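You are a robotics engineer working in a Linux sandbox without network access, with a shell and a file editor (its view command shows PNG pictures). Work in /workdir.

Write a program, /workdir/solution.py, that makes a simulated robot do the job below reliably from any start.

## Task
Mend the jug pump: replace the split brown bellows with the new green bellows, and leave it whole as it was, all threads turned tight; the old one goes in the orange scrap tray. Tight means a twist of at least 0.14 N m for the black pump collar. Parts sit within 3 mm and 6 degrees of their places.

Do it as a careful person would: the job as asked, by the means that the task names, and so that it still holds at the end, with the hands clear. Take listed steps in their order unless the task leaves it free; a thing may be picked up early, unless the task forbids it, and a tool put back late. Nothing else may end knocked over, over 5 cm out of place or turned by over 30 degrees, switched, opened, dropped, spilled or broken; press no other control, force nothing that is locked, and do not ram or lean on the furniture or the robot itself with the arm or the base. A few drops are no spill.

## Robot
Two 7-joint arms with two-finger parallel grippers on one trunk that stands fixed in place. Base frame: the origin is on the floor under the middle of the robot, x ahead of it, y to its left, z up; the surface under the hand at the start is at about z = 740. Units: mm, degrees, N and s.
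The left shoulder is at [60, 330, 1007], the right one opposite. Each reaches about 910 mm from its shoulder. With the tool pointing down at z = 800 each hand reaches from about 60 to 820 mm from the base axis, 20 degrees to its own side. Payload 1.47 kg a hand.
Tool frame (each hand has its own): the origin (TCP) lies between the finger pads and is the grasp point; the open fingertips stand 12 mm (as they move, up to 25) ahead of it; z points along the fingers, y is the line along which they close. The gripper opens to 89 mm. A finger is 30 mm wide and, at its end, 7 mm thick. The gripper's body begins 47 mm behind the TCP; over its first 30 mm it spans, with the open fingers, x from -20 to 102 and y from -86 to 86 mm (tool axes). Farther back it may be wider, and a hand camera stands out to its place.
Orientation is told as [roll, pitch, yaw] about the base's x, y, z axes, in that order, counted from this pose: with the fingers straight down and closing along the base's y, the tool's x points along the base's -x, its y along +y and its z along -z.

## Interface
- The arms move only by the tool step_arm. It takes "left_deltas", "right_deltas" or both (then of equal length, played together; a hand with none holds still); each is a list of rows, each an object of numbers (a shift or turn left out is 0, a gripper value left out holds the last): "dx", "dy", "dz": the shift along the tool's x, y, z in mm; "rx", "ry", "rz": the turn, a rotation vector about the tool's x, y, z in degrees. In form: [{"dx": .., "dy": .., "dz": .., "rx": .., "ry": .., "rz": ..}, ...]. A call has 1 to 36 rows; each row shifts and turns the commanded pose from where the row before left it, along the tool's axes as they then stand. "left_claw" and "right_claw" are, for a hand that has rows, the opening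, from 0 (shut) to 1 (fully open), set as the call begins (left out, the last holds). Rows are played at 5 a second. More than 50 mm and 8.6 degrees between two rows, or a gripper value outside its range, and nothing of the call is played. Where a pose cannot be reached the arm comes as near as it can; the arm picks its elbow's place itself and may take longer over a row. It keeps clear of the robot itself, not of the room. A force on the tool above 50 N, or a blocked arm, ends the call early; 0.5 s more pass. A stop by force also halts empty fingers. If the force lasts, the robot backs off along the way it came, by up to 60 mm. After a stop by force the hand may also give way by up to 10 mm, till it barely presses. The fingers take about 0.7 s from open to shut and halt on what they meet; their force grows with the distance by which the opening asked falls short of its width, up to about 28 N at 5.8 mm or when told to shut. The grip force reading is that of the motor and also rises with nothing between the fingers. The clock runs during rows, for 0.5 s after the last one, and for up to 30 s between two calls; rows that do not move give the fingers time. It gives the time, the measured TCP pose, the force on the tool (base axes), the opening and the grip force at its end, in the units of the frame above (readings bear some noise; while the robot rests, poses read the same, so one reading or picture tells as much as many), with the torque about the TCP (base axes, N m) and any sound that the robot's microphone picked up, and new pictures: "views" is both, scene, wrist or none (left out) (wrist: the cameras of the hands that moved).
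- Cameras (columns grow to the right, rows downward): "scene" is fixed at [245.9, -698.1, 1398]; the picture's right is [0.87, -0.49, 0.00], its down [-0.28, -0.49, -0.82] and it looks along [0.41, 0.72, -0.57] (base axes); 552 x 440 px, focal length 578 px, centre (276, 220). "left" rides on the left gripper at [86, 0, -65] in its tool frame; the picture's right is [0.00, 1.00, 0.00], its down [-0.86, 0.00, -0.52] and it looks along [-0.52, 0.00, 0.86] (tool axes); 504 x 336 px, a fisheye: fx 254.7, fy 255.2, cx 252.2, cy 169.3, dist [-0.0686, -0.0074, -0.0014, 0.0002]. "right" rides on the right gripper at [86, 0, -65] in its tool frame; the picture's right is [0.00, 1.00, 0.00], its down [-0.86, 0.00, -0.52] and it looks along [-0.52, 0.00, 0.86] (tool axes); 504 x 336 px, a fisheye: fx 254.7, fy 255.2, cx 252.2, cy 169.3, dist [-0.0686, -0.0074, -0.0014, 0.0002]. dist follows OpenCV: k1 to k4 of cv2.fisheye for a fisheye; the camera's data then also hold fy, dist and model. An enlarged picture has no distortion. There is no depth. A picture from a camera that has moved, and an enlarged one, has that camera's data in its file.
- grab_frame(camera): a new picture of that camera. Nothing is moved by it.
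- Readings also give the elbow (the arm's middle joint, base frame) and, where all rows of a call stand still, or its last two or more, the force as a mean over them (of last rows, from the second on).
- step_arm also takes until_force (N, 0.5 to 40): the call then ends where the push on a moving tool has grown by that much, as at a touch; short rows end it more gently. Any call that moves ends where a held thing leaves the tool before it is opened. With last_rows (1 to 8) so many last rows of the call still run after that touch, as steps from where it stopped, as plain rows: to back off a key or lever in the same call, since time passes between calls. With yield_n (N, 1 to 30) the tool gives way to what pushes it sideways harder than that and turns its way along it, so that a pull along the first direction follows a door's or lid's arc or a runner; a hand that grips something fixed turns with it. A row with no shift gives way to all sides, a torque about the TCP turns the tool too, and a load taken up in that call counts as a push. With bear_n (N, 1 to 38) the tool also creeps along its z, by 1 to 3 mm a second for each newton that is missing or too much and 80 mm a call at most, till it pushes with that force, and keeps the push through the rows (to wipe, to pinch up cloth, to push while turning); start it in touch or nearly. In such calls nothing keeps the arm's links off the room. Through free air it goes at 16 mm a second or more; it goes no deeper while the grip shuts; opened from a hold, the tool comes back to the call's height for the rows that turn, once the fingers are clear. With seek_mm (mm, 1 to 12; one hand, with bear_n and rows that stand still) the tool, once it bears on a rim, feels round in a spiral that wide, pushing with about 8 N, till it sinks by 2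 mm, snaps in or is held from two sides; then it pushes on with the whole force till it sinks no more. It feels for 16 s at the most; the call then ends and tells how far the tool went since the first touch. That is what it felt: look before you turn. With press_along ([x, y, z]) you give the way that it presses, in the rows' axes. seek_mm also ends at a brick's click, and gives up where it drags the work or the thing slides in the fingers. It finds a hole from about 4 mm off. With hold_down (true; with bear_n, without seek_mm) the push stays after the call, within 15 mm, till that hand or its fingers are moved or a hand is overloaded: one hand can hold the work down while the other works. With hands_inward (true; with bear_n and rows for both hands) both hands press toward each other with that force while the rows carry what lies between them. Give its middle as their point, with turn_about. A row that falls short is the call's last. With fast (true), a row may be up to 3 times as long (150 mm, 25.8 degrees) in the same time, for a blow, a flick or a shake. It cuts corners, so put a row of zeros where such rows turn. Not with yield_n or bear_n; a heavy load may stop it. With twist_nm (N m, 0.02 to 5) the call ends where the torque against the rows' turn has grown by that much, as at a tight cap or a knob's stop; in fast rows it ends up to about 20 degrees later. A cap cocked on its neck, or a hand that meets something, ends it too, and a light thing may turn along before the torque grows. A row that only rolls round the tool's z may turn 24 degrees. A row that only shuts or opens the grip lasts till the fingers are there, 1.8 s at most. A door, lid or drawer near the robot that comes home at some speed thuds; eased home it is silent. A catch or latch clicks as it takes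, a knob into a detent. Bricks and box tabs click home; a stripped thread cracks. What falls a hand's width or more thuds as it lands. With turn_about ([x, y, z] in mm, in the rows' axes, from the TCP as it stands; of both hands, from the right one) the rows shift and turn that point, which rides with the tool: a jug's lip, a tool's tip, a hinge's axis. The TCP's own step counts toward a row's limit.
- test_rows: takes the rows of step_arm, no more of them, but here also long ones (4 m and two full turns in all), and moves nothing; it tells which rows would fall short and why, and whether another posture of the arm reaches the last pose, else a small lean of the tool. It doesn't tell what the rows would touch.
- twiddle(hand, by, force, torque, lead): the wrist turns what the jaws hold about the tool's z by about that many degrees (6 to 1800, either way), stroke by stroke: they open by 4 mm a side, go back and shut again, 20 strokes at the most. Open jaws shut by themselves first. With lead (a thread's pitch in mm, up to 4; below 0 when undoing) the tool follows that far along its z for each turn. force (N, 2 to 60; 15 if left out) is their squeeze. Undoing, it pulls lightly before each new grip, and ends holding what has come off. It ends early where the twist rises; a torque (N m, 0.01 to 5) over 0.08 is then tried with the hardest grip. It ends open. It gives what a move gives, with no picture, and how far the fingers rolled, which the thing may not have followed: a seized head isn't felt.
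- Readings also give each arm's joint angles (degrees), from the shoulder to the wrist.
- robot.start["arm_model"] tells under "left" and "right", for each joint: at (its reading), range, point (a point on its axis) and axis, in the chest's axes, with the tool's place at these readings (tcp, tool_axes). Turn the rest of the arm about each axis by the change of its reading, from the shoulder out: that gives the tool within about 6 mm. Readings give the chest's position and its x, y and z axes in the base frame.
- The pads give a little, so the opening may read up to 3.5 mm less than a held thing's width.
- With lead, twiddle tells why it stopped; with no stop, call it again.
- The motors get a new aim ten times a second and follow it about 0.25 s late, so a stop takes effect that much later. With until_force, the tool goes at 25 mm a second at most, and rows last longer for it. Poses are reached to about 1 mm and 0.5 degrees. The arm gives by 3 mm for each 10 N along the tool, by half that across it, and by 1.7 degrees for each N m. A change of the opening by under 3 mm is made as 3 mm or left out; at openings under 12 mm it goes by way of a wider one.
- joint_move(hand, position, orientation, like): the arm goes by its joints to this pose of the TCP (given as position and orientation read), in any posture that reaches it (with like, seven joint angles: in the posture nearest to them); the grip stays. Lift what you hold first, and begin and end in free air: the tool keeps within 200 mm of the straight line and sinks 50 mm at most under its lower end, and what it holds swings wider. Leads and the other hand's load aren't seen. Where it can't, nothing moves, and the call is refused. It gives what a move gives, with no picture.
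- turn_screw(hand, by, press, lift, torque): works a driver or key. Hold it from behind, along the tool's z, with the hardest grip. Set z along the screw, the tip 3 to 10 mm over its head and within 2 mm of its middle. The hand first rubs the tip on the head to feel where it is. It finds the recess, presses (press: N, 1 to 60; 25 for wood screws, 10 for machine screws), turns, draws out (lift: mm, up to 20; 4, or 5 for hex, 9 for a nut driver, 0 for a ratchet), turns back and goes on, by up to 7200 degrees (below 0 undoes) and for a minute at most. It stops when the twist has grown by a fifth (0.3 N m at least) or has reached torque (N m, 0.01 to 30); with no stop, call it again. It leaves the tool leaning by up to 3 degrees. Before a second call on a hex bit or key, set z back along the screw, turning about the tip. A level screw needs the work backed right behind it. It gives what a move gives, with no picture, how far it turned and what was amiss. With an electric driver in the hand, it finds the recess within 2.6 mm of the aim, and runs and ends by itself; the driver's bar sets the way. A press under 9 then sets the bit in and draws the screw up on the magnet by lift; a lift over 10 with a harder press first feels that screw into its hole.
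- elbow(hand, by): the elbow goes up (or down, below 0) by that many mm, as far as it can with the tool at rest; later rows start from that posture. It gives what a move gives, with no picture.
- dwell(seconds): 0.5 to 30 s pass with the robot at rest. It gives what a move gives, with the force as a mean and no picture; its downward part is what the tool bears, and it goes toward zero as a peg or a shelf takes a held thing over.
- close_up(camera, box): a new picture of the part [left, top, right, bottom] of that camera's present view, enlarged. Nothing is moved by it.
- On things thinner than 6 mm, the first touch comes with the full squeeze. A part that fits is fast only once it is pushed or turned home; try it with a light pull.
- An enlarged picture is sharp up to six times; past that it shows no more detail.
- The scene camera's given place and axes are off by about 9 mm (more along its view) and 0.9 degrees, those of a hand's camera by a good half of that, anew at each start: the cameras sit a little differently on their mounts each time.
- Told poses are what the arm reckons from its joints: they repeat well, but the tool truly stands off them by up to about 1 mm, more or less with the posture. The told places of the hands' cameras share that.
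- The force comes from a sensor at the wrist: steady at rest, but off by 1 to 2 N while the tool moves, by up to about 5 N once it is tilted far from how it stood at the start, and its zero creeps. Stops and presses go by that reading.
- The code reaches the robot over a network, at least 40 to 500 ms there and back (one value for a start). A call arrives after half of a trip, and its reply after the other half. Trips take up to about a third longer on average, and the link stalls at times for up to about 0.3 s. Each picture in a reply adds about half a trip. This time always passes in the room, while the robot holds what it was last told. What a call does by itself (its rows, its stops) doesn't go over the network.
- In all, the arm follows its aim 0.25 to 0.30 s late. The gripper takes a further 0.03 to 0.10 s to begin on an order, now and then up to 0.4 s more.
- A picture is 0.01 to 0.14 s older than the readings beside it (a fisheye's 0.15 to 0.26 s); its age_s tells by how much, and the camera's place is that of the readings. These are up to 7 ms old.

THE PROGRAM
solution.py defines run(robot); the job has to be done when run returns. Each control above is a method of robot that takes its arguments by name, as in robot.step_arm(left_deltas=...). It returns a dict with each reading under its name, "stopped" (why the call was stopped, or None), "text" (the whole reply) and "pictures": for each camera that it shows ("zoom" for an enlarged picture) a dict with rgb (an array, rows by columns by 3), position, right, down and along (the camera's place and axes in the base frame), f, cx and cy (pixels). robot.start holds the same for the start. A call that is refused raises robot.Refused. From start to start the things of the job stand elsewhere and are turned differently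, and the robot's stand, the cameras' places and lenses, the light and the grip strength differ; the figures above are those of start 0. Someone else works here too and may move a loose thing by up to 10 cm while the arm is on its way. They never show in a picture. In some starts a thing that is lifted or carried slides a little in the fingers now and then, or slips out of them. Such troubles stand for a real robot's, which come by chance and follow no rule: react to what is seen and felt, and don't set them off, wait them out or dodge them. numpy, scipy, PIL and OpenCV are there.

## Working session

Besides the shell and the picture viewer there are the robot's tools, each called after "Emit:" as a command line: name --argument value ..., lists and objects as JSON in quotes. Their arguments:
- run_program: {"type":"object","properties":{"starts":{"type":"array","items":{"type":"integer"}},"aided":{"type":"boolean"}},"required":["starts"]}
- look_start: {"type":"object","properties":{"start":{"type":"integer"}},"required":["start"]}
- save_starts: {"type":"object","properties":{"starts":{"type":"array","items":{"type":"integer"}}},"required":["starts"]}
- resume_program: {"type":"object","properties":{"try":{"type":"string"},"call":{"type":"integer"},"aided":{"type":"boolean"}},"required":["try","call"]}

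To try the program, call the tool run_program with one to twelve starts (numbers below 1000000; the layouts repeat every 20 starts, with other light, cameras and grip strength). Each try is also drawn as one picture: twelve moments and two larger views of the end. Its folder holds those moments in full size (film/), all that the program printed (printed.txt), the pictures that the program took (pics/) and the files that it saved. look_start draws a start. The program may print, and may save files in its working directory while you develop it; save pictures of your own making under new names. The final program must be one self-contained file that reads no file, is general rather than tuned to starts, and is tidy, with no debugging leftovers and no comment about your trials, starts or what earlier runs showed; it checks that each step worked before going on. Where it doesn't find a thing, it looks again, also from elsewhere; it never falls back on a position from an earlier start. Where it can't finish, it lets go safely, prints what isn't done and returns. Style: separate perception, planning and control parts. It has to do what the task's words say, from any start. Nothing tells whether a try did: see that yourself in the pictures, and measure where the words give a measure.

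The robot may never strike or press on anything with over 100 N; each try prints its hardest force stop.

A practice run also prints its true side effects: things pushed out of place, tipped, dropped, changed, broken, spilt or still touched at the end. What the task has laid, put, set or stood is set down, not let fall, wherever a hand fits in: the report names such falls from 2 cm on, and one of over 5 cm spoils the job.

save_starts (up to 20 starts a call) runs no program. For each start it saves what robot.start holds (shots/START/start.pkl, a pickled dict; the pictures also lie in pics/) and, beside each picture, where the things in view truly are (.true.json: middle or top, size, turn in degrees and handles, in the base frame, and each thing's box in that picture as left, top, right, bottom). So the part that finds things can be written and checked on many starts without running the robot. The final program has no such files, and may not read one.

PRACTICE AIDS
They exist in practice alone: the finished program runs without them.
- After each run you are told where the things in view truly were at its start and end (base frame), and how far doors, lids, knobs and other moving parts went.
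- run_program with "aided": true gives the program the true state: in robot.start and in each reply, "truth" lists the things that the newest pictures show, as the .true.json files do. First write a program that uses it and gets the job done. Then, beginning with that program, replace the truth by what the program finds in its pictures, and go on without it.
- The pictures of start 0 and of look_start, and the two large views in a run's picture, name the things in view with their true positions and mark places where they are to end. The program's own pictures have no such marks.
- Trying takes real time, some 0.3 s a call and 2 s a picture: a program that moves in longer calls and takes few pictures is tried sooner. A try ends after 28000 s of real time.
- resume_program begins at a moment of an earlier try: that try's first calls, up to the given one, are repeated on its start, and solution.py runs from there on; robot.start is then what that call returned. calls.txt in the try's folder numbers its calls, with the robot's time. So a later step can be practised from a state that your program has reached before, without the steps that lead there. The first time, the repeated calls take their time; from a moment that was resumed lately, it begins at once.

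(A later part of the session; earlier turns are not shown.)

View /workdir/runs/021_start10/film.png

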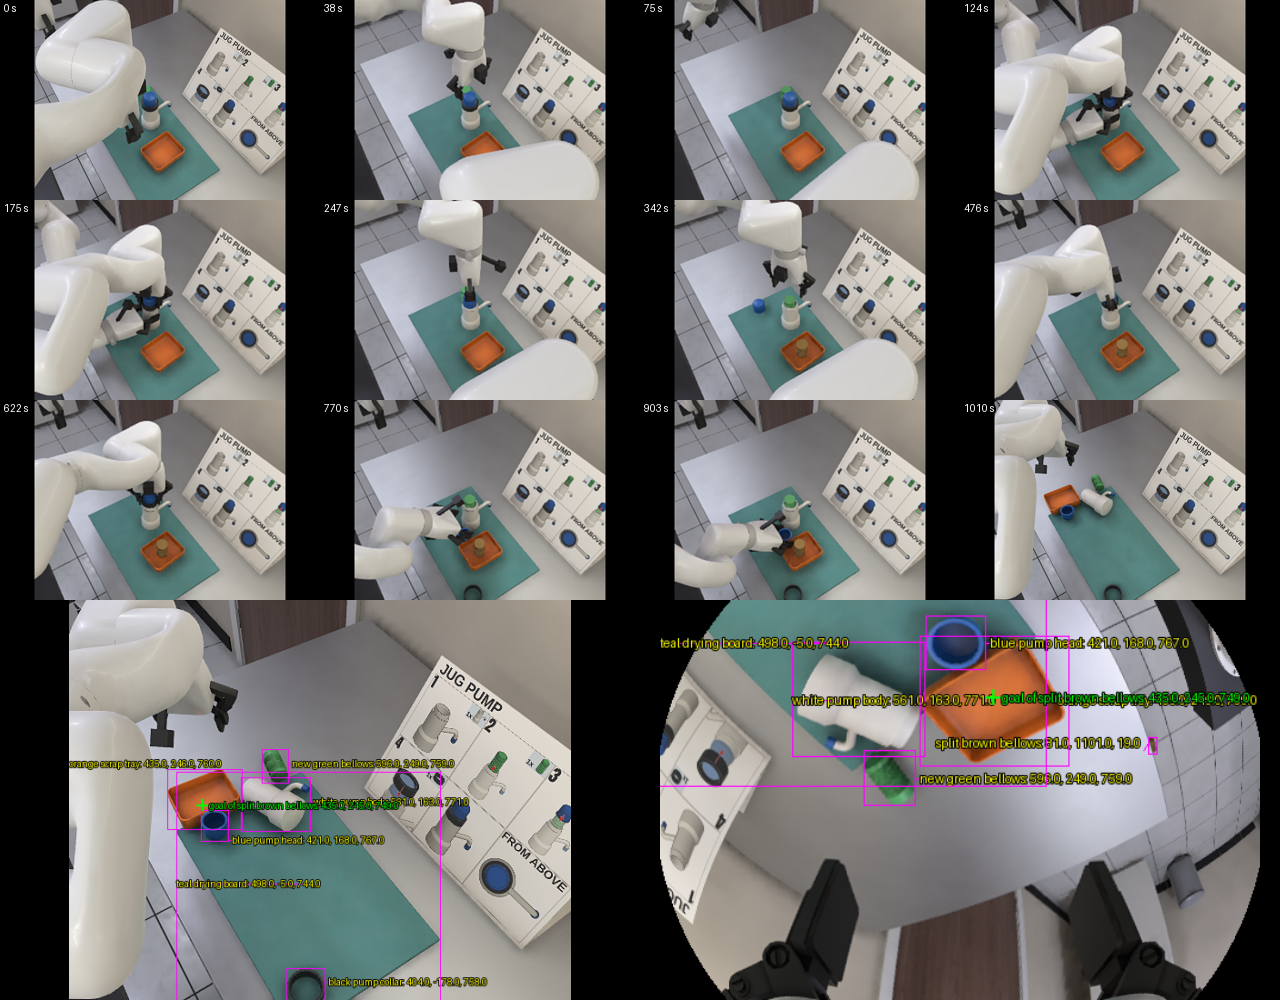

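```bash
cd /workdir/dev && wc -l src/*.py && cat src/00_head.py && sed -n 1,330p src/20_perception.py
```

```text
  247 src/00_head.py
  439 src/20_perception.py
  442 src/30_planning.py
  666 src/40_control.py
 1794 total
"""Mend the jug pump: swap its split bellows for the new one and screw it shut again.

One hand holds the pump's body while the other unscrews the collar. The collar and
the head are laid on the board, the old bellows goes in the tray, the new one in the
pump, and the head and the collar go back. Lengths are in mm, angles in degrees.

The file has four parts: geometry, perception, planning and control.
"""
import contextlib
import copy
import itertools
import warnings
from dataclasses import dataclass, field
from typing import NamedTuple

import cv2
import numpy as np
from scipy.optimize import least_squares
from scipy.spatial.transform import Rotation

# ======================================================================================
# Geometry, and what is known of the things
# ======================================================================================

UP = np.array([0.0, 0.0, 1.0])
TOOL_DOWN = np.diag([-1.0, 1.0, -1.0])


def heading(angle):
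    return np.array([np.cos(np.radians(angle)), np.sin(np.radians(angle)), 0.0])


def bearing(vector):
    return float(np.degrees(np.arctan2(vector[1], vector[0])))


def wrap(angle):
    return (angle + 180.0) % 360.0 - 180.0


def unit(vector):
    return vector / np.maximum(np.linalg.norm(vector, axis=-1, keepdims=True), 1e-9)


def at_height(point, z):
    return np.array([point[0], point[1], z], float)


def apart(a, b):
    """The distance between two points as seen from above."""
    return float(np.hypot(a[0] - b[0], a[1] - b[1]))


def spin(vector):
    """The matrix of a rotation vector."""
    return Rotation.from_rotvec(vector, degrees=True).as_matrix()


def spin_of(matrix):
    return Rotation.from_matrix(matrix).as_rotvec(degrees=True)


class Pose(NamedTuple):
    """A tool pose whose fingers close along a level line.

    At no lean the fingers point down and the camera stands out toward `side`; a lean
    of 90 makes them point toward `side`, with the camera on top.
    """
    point: np.ndarray
    side: float
    lean: float = 0.0

    @property
    def axes(self):
        cos, sin = np.cos(np.radians(self.lean)), np.sin(np.radians(self.lean))
        x, z = heading(self.side) * cos + UP * sin, heading(self.side) * sin - UP * cos
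        return np.column_stack([x, np.cross(z, x), z])

    def shifted(self, by):
        return self._replace(point=self.point + by)

    def raised_to(self, z):
        return self._replace(point=at_height(self.point, z))

    def toward(self, other, share):
        return Pose(*(a + (b - a) * share for a, b in zip(self, other)))


def fingertip_lead(opening):
    """How far the fingertips stand ahead of the TCP."""
    return float(np.interp(opening, (0, 38, 57, 76, 89), (25, 24, 21.5, 17, 12)))


class Part(NamedTuple):
    """A round part of the pump."""
    name: str
    colour: str
    profile: tuple      # (height, radius) pairs of its outline, from the foot up
    width: float        # where the fingers take it
    grip: float         # the TCP's height over its foot when they do
    seat: float         # its foot's height over the pump's foot when it is fitted

    @property
    def height(self):
        return self.profile[-1][0]

    @property
    def radius(self):
        return max(radius for _, radius in self.profile)


FOLDS = tuple((6 + 3.55 * count, 14.5 if count % 2 else 19) for count in range(13))
BELLOWS_PROFILE = ((0, 17.5), (1.5, 19), *FOLDS, (62.5, 19), (64, 17))
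COLLAR = Part("collar", "black", ((0, 28.7), (20, 28.7)), 57.5, 23.5, 103)
HEAD = Part("head", "blue", ((0, 24.3), (3, 24.3), (3.01, 22.5), (33, 22.5), (38, 19)), 45, 30, 115)
OLD = Part("old bellows", "brown", BELLOWS_PROFILE, 38, 66.5, 75)
NEW = Part("new bellows", "green", BELLOWS_PROFILE, 38, 66.5, 75)
PARTS = (COLLAR, HEAD, OLD, NEW)     # as they sit on the pump, from the outside in

BODY_HEIGHT, BODY_WIDTH, BODY_RADIUS = 115.0, 56.0, 34.0
SPOUT_REACH, SPOUT_HEIGHT = 86.0, 82.0
THREAD_PITCH, THREAD_LENGTH = 3.0, 6.0
TRAY_SIZE, TRAY_FLOOR = np.array([100.0, 120.0, 30.0]), 4.0
BOARD_SIZE = np.array([280.0, 440.0, 8.0])
TABLE_Z = 740.0
BOARD_Z = TABLE_Z + BOARD_SIZE[2]


class Placed(NamedTuple):
    """Where a round part is: the middle of its foot, and its axis from foot to top."""
    foot: np.ndarray
    axis: np.ndarray = UP

    @property
    def tilt(self):
        return float(np.degrees(np.arccos(np.clip(self.axis[2], -1.0, 1.0))))

    @property
    def stands(self):
        return self.tilt < 25

    @property
    def lies(self):
        return abs(self.tilt - 90) < 45

    def middle(self, part):
        return self.foot + self.axis * part.height / 2

    def top(self, part):
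        half = abs(self.axis[2]) * part.height / 2 + np.hypot(*self.axis[:2]) * part.radius
        return self.middle(part)[2] + half

    def within(self, pose):
        """The same, in the axes of a tool at this pose."""
        return Placed((self.foot - pose.point) @ pose.axes, self.axis @ pose.axes)

    def carried(self, pose):
        """From the axes of a tool at this pose back into the base's."""
        return Placed(pose.point + pose.axes @ self.foot, pose.axes @ self.axis)

    def balls(self, part):
        """The part's bulk as balls (x, y, z, radius)."""
        end = min(part.radius / 2, part.height / 2)
        return np.array([(*(self.foot + self.axis * along), part.radius + 1)
                         for along in np.linspace(end, part.height - end, 4)])


class Flat(NamedTuple):
    """Where a level thing is: the middle of its foot, and the way that it faces."""
    foot: np.ndarray
    facing: float

    @property
    def axes(self):
        return np.column_stack([heading(self.facing), heading(self.facing + 90), UP])

    def local(self, points):
        return (points - self.foot) @ self.axes


@dataclass
class Layout:
    """What is believed to be where. The pump faces the way of its spout."""
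    board: Flat = None
    tray: Flat = None
    pump: Flat = None
    fitted: dict = field(default_factory=dict)      # part: its foot's height over the pump's
    loose: dict = field(default_factory=dict)       # part: where it is placed
    tight: bool = True                              # whether the collar is screwed home

    def seat(self, part):
        return self.pump.foot + UP * self.fitted.get(part, part.seat)

    def whereabouts(self, part):
        return self.loose.get(part) or Placed(self.seat(part))

    @property
    def outermost(self):
        """The part that has to come off the pump first, if any is on it."""
        return next((part for part in PARTS if part in self.fitted), None)

    @property
    def pump_top(self):
        tops = [seat + part.height for part, seat in self.fitted.items()]
        return self.pump.foot[2] + max([BODY_HEIGHT, *tops])

    def balls(self, but):
        """The bulk of the pump and of all the loose parts but one, as balls (x, y, z, radius)."""
        heights = np.linspace(self.pump.foot[2] + 15, self.pump_top - 15, 7)
        return np.vstack([(*at_height(self.pump.foot, z), BODY_RADIUS - 3) for z in heights]
                         + [placed.balls(part) for part, placed in self.loose.items() if part is not but])

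    def neighbours(self, part):
        """The parts on the board that are close to a part."""
        middle = self.whereabouts(part).middle(part)
        return [other for other, placed in self.loose.items()
                if other is not part and self.place_of(other) == "board" and apart(placed.middle(other), middle) < 90]

    def forget(self, part):
        self.fitted.pop(part, None)
        self.loose.pop(part, None)

    def place_of(self, part):
        """Whether a part is on the "pump", in the "tray" or on the "board"; None if it isn't known."""
        if part in self.loose:
            return "tray" if self.ground(self.loose[part].middle(part)) > BOARD_Z else "board"
        return "pump" if part in self.fitted else None

    def ground(self, point):
        """The height of whatever a thing at this place would stand on."""
        for flat, size, z in ((self.tray, TRAY_SIZE, BOARD_Z + TRAY_FLOOR),
                              (self.board, BOARD_SIZE, BOARD_Z)):
            if flat and np.all(np.abs(flat.local(point)[:2]) < size[:2] / 2):
                return z
        return TABLE_Z

    def on_ground(self, point):
        return at_height(point, self.ground(point))


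class Setback(Exception):
    """Something went otherwise than planned, and the step has to be begun anew."""


class Unfinished(Exception):
    """The job can't be brought to its end."""


# ======================================================================================
# Perception
# ======================================================================================

COLOURS = {     # ranges of hue, saturation and value, once the colour cast is taken out
    "blue": ((203, 240), (0.40, 1.0), (0.08, 9.0)),
    "green": ((95, 152), (0.25, 1.0), (0.10, 9.0)),
    "teal": ((157, 195), (0.20, 0.7), (0.15, 9.0)),
    "orange": ((8, 28), (0.52, 1.0), (0.25, 9.0)),
    "brown": ((28, 50), (0.33, 0.8), (0.12, 9.0)),
    "black": ((0, 360), (0.0, 0.24), (0.0, 0.45)),
    "white": ((0, 360), (0.0, 0.19), (0.36, 9.0)),
}
BODY_PROFILE = ((0, 34), (35, 34), (47, 28), (102, 27.7), (102.01, 24.3), (BODY_HEIGHT, 24.3))
COLLAR_LIP = 24.7   # the radius at the middle of the lip in the collar's bore
STRAY = 135.0       # how far from its last place a thing is looked for in passing
NEAR = 330.0        # how far from the camera a part is still followed in passing


def colour_mask(rgb, colour):
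    hsv = cv2.cvtColor(np.ascontiguousarray(rgb, np.float32), cv2.COLOR_RGB2HSV)
    dark = 0.32 if colour == "black" else 0.2       # under it, saturation is mostly noise and reflection
    hsv[..., 1] *= np.minimum(hsv[..., 2] / dark, 1.0)
    inside = np.ones(hsv.shape[:2], bool)
    for channel, (low, high) in enumerate(COLOURS[colour]):
        inside &= (hsv[..., channel] >= low) & (hsv[..., channel] <= high)
    return inside


def colour_gains(rgb):
    """Gains that make the greys of a picture neutral and equally bright in any light."""
    pixels = rgb.reshape(-1, 3).astype(float)
    top = pixels.max(axis=1)
    grey = pixels[(top > 70) & (top < 250) & (top - pixels.min(axis=1) < 0.25 * top)]
    return 0.62 / np.median(grey, axis=0) if len(grey) > 500 else np.full(3, 1 / 255)


class View:
    """A hand camera's picture.

    The mount (a shift and a turn in tool axes) corrects the camera's told pose; the
    blockers are balls that stand for whatever may be in the way.
    """

    def __init__(self, picture, tool_axes, mount, gains, blockers):
        self.picture, self.tool_axes, self.mount, self.blockers = picture, tool_axes, mount, blockers
        self.focal = np.array([picture["f"], picture["fy"]])
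        self.centre = np.array([picture["cx"], picture["cy"]])
        self.dist = picture["dist"]
        self.told_axes = np.column_stack([picture["right"], picture["down"], picture["along"]])
        self.rgb = cv2.GaussianBlur((picture["rgb"] * gains).astype(np.float32), (0, 0), 0.7)
        self.size = np.array(self.rgb.shape[1::-1])

    def blocked_by(self, balls):
        view = copy.copy(self)
        view.blockers = np.vstack([self.blockers, balls])
        return view

    def frame(self, mount=None):
        mount = self.mount if mount is None else mount
        return (self.picture["position"] + self.tool_axes @ mount[:3],
                spin(self.tool_axes @ mount[3:]) @ self.told_axes)

    @property
    def position(self):
        return self.frame()[0]

    def bend(self, angle):
        return angle * np.polyval([*self.dist[::-1], 1.0], angle ** 2)

    def project(self, points, mount=None):
        position, axes = self.frame(mount)
        local = (np.atleast_2d(points) - position) @ axes
        angle = np.arctan2(np.linalg.norm(local[:, :2], axis=1), local[:, 2])
        return self.centre + self.focal * unit(local[:, :2]) * self.bend(np.minimum(angle, 1.5))[:, None]

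    def on_level(self, pixels, z):
        """The points at a height that these pixels show."""
        flat = (np.atleast_2d(pixels) - self.centre) / self.focal
        angles = np.linspace(0, 1.5, 300)
        angle = np.interp(np.linalg.norm(flat, axis=1), self.bend(angles), angles)
        position, axes = self.frame()
        rays = np.c_[unit(flat) * np.sin(angle)[:, None], np.cos(angle)] @ axes.T
        return position + rays * ((z - position[2]) / np.minimum(rays[:, 2], -0.05))[:, None]

    def scale(self, point):
        """Pixels to a mm at a point."""
        return self.focal[0] / np.linalg.norm(point - self.position)

    def shows(self, points):
        """Whether the points are in the picture, with no blocker before them."""
        pixels, eye = self.project(points), self.position
        inside = np.all((pixels > 5) & (pixels < self.size - 6), axis=1)
        inside &= np.linalg.norm(pixels - self.centre, axis=1) < 0.96 * self.centre[0]
        lines, centres = np.atleast_2d(points) - eye, self.blockers[:, :3] - eye
        along = np.clip(unit(lines) @ centres.T, 0, np.linalg.norm(lines, axis=1)[:, None])
        gaps = np.linalg.norm(unit(lines)[:, None] * along[..., None] - centres, axis=2)
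        return inside & np.all(gaps > self.blockers[:, 3], axis=1)

    def sample(self, pixels):
        pixels = pixels.astype(np.float32)
        return cv2.remap(self.rgb, pixels[..., 0], pixels[..., 1], cv2.INTER_LINEAR,
                         borderMode=cv2.BORDER_REPLICATE)

    def blobs(self, colour, least=25):
        """The outlines of the patches of a colour, the largest first."""
        mask = cv2.morphologyEx(colour_mask(self.rgb, colour).astype(np.uint8), cv2.MORPH_OPEN, np.ones((2, 2)))
        outlines = cv2.findContours(mask, cv2.RETR_EXTERNAL, cv2.CHAIN_APPROX_NONE)[0]
        outlines = sorted((o for o in outlines if cv2.contourArea(o) >= least), key=cv2.contourArea)
        return [outline[:, 0].astype(np.float32) for outline in outlines[::-1]]


class Solid(NamedTuple):
    """A solid of revolution round the z axis; with no colour it only hides others."""
    profile: np.ndarray
    colour: str = None

    def rim(self, eye):
        """Points of its outline as seen from the eye, with the outline's tangents and normals."""
        profile = np.vstack([(self.profile[0, 0], 0), self.profile, (self.profile[-1, 0], 0)])
        edges = np.diff(profile, axis=0)
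        normals = unit(np.c_[-edges[:, 1], edges[:, 0]])     # as (along the axis, outward)
        around = np.linspace(0, 2 * np.pi, 72, endpoint=False)
        radial = np.c_[np.cos(around), np.sin(around), np.zeros(len(around))]
        found = []
        for (height, radius), before, after in zip(self.profile, normals, normals[1:]):
            points = radial * radius + UP * height
            sides = [radial * normal[1] + UP * normal[0] for normal in (before, after)]
            faces = [np.sum(side * (eye - points), axis=1) > 0 for side in sides]
            found.append(np.c_[points, np.cross(UP, radial), sides[0] + sides[1]][faces[0] != faces[1]])
        for (height, radius), edge, normal in zip(profile, edges, normals):
            cos = (radius - normal[0] / max(normal[1], 1e-6) * (eye[2] - height)) / max(np.hypot(*eye[:2]), 1e-6)
            if abs(cos) < 1 and edge[0] > 3:
                for sign in (-1, 1):
                    out = heading(bearing(eye) + sign * np.degrees(np.arccos(cos)))
                    run, outward = UP * edge[0] + out * edge[1], out * normal[1] + UP * normal[0]
                    found.append([np.r_[out * radius + UP * height + run * share, unit(run), outward]
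                                  for share in np.arange(1.25, edge[0], 2.5) / edge[0]])
        return np.vstack(found)

    def crossed(self, points, eye, reach):
        """Whether the lines of sight to the points pass through it, within a reach about them."""
        line = points[:, None] + unit(eye - points)[:, None] * np.arange(*reach, 1.5)[:, None]
        radius = np.interp(line[..., 2], *self.profile.T, left=0, right=0)
        return np.any(np.hypot(line[..., 0], line[..., 1]) < radius - 0.3, axis=1)


def solid_of(part, lift=0.0, seen=True):
    return Solid(np.array(part.profile, float) + (lift, 0), part.colour if seen else None)


def pump_solids(fitted, seen):
    """The pump with the parts that are fitted; `seen` tells whose outlines count."""
    body = Solid(np.array(BODY_PROFILE, float), "white" if "body" in seen else None)
    return [body] + [solid_of(part, seat, part in seen) for part, seat in fitted.items()]


def axes_along(axis):
    across = unit(np.cross(axis, (1.0, 0, 0) if abs(axis[0]) < 0.8 else (0, 1.0, 0)))
    return np.column_stack([across, np.cross(axis, across), axis])


def find_edges(view, solids, foot, axes, reach, hidden=None):
    """Matches the solids' outline with the picture's colour edges, within a reach in mm.

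    Gives the outline's points (in the solids' axes), their normals in the picture, the
    edges' pixels, and how many points were looked for.
    """
    eye = (view.position - foot) @ axes
    matches, tried = [np.zeros((0, 7))], 0
    for solid in (solid for solid in solids if solid.colour):
        rim = solid.rim(eye)
        for other in solids:
            behind = -120 if other.colour == solid.colour else 0
            rim = rim[~other.crossed(rim[:, :3], eye, (behind, 150))]
        points = rim[:, :3] @ axes.T + foot
        keep = view.shows(points) & (True if hidden is None else ~hidden(points))
        rim, points = rim[keep], points[keep]
        if not len(rim):
            continue
        pixels = view.project(points)
        normals = unit(view.project(points + rim[:, 3:6] @ axes.T) - pixels)[:, ::-1] * (1, -1)
        outward = view.project(points + rim[:, 6:] @ axes.T) - pixels
        normals *= np.sign(np.sum(normals * outward, axis=1))[:, None]
        offset, found = edge_offsets(view, solid.colour, pixels, normals, reach * view.scale(points.mean(axis=0)))
        matches.append(np.c_[rim[:, :3], normals, pixels + normals * offset[:, None]][found])
        tried += len(rim)
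    matches = np.vstack(matches)
    return matches[:, :3], matches[:, 3:5], matches[:, 5:], tried


def edge_offsets(view, colour, pixels, normals, reach):
    """How far along each normal the colour ends, and whether it does within the reach."""
    reach = max(reach, 2.0)
    steps = np.arange(-np.ceil(reach) - 7, np.ceil(reach) + 7.1, 0.5)
    strips = view.sample(pixels[:, None] + normals[:, None] * steps[:, None])
    inside = colour_mask(strips, colour).astype(np.float32)
    contrast = cv2.filter2D(inside, -1, np.array([[1.0] * 5 + [0] + [-1.0] * 5]) / 5)
    merit = np.where((contrast > 0.7) & (np.abs(steps) <= reach + 1), contrast - np.abs(steps) / (4 * reach), -9)
    rough = merit.argmax(axis=1)
    slope = np.linalg.norm(np.gradient(strips, axis=1), axis=2)
    slope = np.where(np.abs(steps - steps[rough][:, None]) <= 3, slope, 0)
    weight = np.maximum(slope - 0.6 * slope.max(axis=1, keepdims=True), 1e-9 * slope)
    offset = weight @ steps / np.maximum(weight.sum(axis=1), 1e-12)
    return offset, (merit.max(axis=1) > -9) & (slope.max(axis=1) > 0.008)


class Fit(NamedTuple):
    placed: Placed
    support: float      # the share of the outline that lies on a matching edge
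    mount: np.ndarray


MOUNT_SLACK = np.array([4.0, 4.0, 4.0, 0.5, 0.5, 0.5])
STANDING, LYING = (50, 50, 0.05, 0.02, 0.02, 0.02), (50, 50, 2, 3, 3, 50)


def fit_outline(views, solids, guess, slack=STANDING, reaches=(12, 6, 3, 1.5), slack_axes=np.eye(3),
                hidden=None, calibrate=False):
    """Moves solids from a guess till their outline lies on the edges in the views.

    The slack tells how far they may be expected to shift and turn. With `calibrate`,
    the camera's mount is found as well.
    """
    start = axes_along(guess.axis)
    middle = UP * np.vstack([solid.profile for solid in solids if solid.colour])[:, 0].mean()
    slack = np.r_[slack, MOUNT_SLACK] if calibrate else np.array(slack, float)
    state = np.r_[np.zeros(6), views[0].mount] if calibrate else np.zeros(6)

    def unpack(values):
        axes = spin(slack_axes @ values[3:6]) @ start
        foot = guess.foot + slack_axes @ values[:3] + (start - axes) @ middle
        return foot, axes, values[6:] if calibrate else views[0].mount

    def misses(values):
        foot, axes, mount = unpack(values)
        return np.concatenate([
            np.sum((view.project(points @ axes.T + foot, mount) - edges) * normals, axis=1) / view.scale(foot + axes @ middle)
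            for view, (points, normals, edges, _) in zip(views, matches)])

    def residuals(values, spread):
        miss = misses(values) / spread
        return np.r_[np.sign(miss) * np.sqrt(np.log1p(miss ** 2)) * spread / 0.6, values / slack]

    for reach in reaches:
        foot, axes, mount = unpack(state)
        for view in views:
            view.mount = mount
        matches = [find_edges(view, solids, foot, axes, reach, hidden) for view in views]
        if sum(len(match[0]) for match in matches) < 12:
            return Fit(guess, 0.0, mount)
        state = least_squares(residuals, state, x_scale=slack, max_nfev=15, args=(reach / 4,)).x
    foot, axes, mount = unpack(state)
    close = max(1.1, 0.9 / min(view.scale(foot) for view in views))
    support = np.sum(np.abs(misses(state)) < close) / max(sum(match[3] for match in matches), 40)
    return Fit(Placed(foot, axes[:, 2]), float(support), mount)


def flat_from(points, size, z):
    """The rectangle of a known size round these points, facing ahead; None if they don't fit."""
    middle, sides, angle = cv2.minAreaRect(points[:, :2].astype(np.float32))
    if np.any(np.abs(np.sort(sides) - size[:2]) > 0.22 * size[:2]):
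        return None
    facing = angle if sides[0] < sides[1] else angle + 90
    return Flat(at_height(middle, z), (facing + 90) % 180 - 90)


def find_board(views):
    points = [view.on_level(outline, BOARD_Z) for view in views for outline in view.blobs("teal", 600)]
    for chosen in [points] + [[one] for one in points] if points else []:
        board = flat_from(np.vstack(chosen), BOARD_SIZE, TABLE_Z)
        if board:
            return board
    return None


def in_work_area(board, point):
    x, y, _ = board.local(point)
    return -BOARD_SIZE[0] / 2 - 120 < x < BOARD_SIZE[0] / 2 + 100 and abs(y) < BOARD_SIZE[1] / 2 + 200


def find_tray(view, board):
    for outline in view.blobs("orange", 300):
        tray = flat_from(view.on_level(outline, BOARD_Z + TRAY_SIZE[2] - 4), TRAY_SIZE, BOARD_Z)
        if tray and in_work_area(board, tray.foot):
            return tray
    return None


def blob_places(view, colour, height, area, board):
    """Where patches of a colour and of about this area lie at a height, and their long ways."""
    for outline in view.blobs(colour)[:8]:
        hull = cv2.convexHull(view.on_level(outline, BOARD_Z + height)[:, :2].astype(np.float32))
        moments = cv2.moments(hull)
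        if 0.35 * area < moments["m00"] < 3.5 * area:
            point = np.array([moments["m10"], moments["m01"], 0.0]) / moments["m00"]
            if in_work_area(board, point):
                yield point, np.degrees(np.arctan2(2 * moments["mu11"], moments["mu20"] - moments["mu02"]) / 2)


def best_of(fits, least):
    best = max(fits, key=lambda fit: fit.support, default=None)
    return best.placed if best and best.support > least else None


def fit_pump(views, foot, fitted, reaches=(12, 6, 3, 1.5), calibrate=False):
    """Of the fitted parts, only those that the collar centres count toward the fit."""
    solids = pump_solids(fitted, ("body", COLLAR, HEAD) if COLLAR in fitted else ("body",))
    return fit_outline(views, solids, Placed(foot), reaches=reaches, calibrate=calibrate)


def find_pump(view, layout):
    """The pump's foot: at or near its last place, or anywhere if it has none yet; or None."""
    last, top = layout.pump and layout.pump.foot, layout.outermost
    fits = [] if last is None else [fit_pump([view], layout.on_ground(last), layout.fitted)]
    if not best_of(fits, 0.6):
        marks = [("white", 60, 7000)] + ([(top.colour, top.seat + top.height - 14, 1700)] if top else [])
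        fits += [fit_pump([view], layout.on_ground(point), layout.fitted, (24, 12, 6, 3, 1.5))
                 for mark in marks for point, _ in blob_places(view, *mark, layout.board)]
    placed = best_of((fit for fit in fits if in_work_area(layout.board, fit.placed.foot)
                      and (last is None or apart(fit.placed.foot, last) < STRAY)), 0.42)
    return placed and layout.on_ground(placed.foot)


def find_fitted(view, part, layout):
    """A part on the pump, or None if it isn't seen there. The collar's height is measured too."""
    solids = pump_solids({part: part.seat, **layout.fitted}, (part,))
    slack = (1, 1, 6) if part is COLLAR else (3, 3, 0.02)
    fit = fit_outline([view], solids, Placed(layout.pump.foot), (*slack, 0.02, 0.02, 0.02), (6, 3, 1.5))
```

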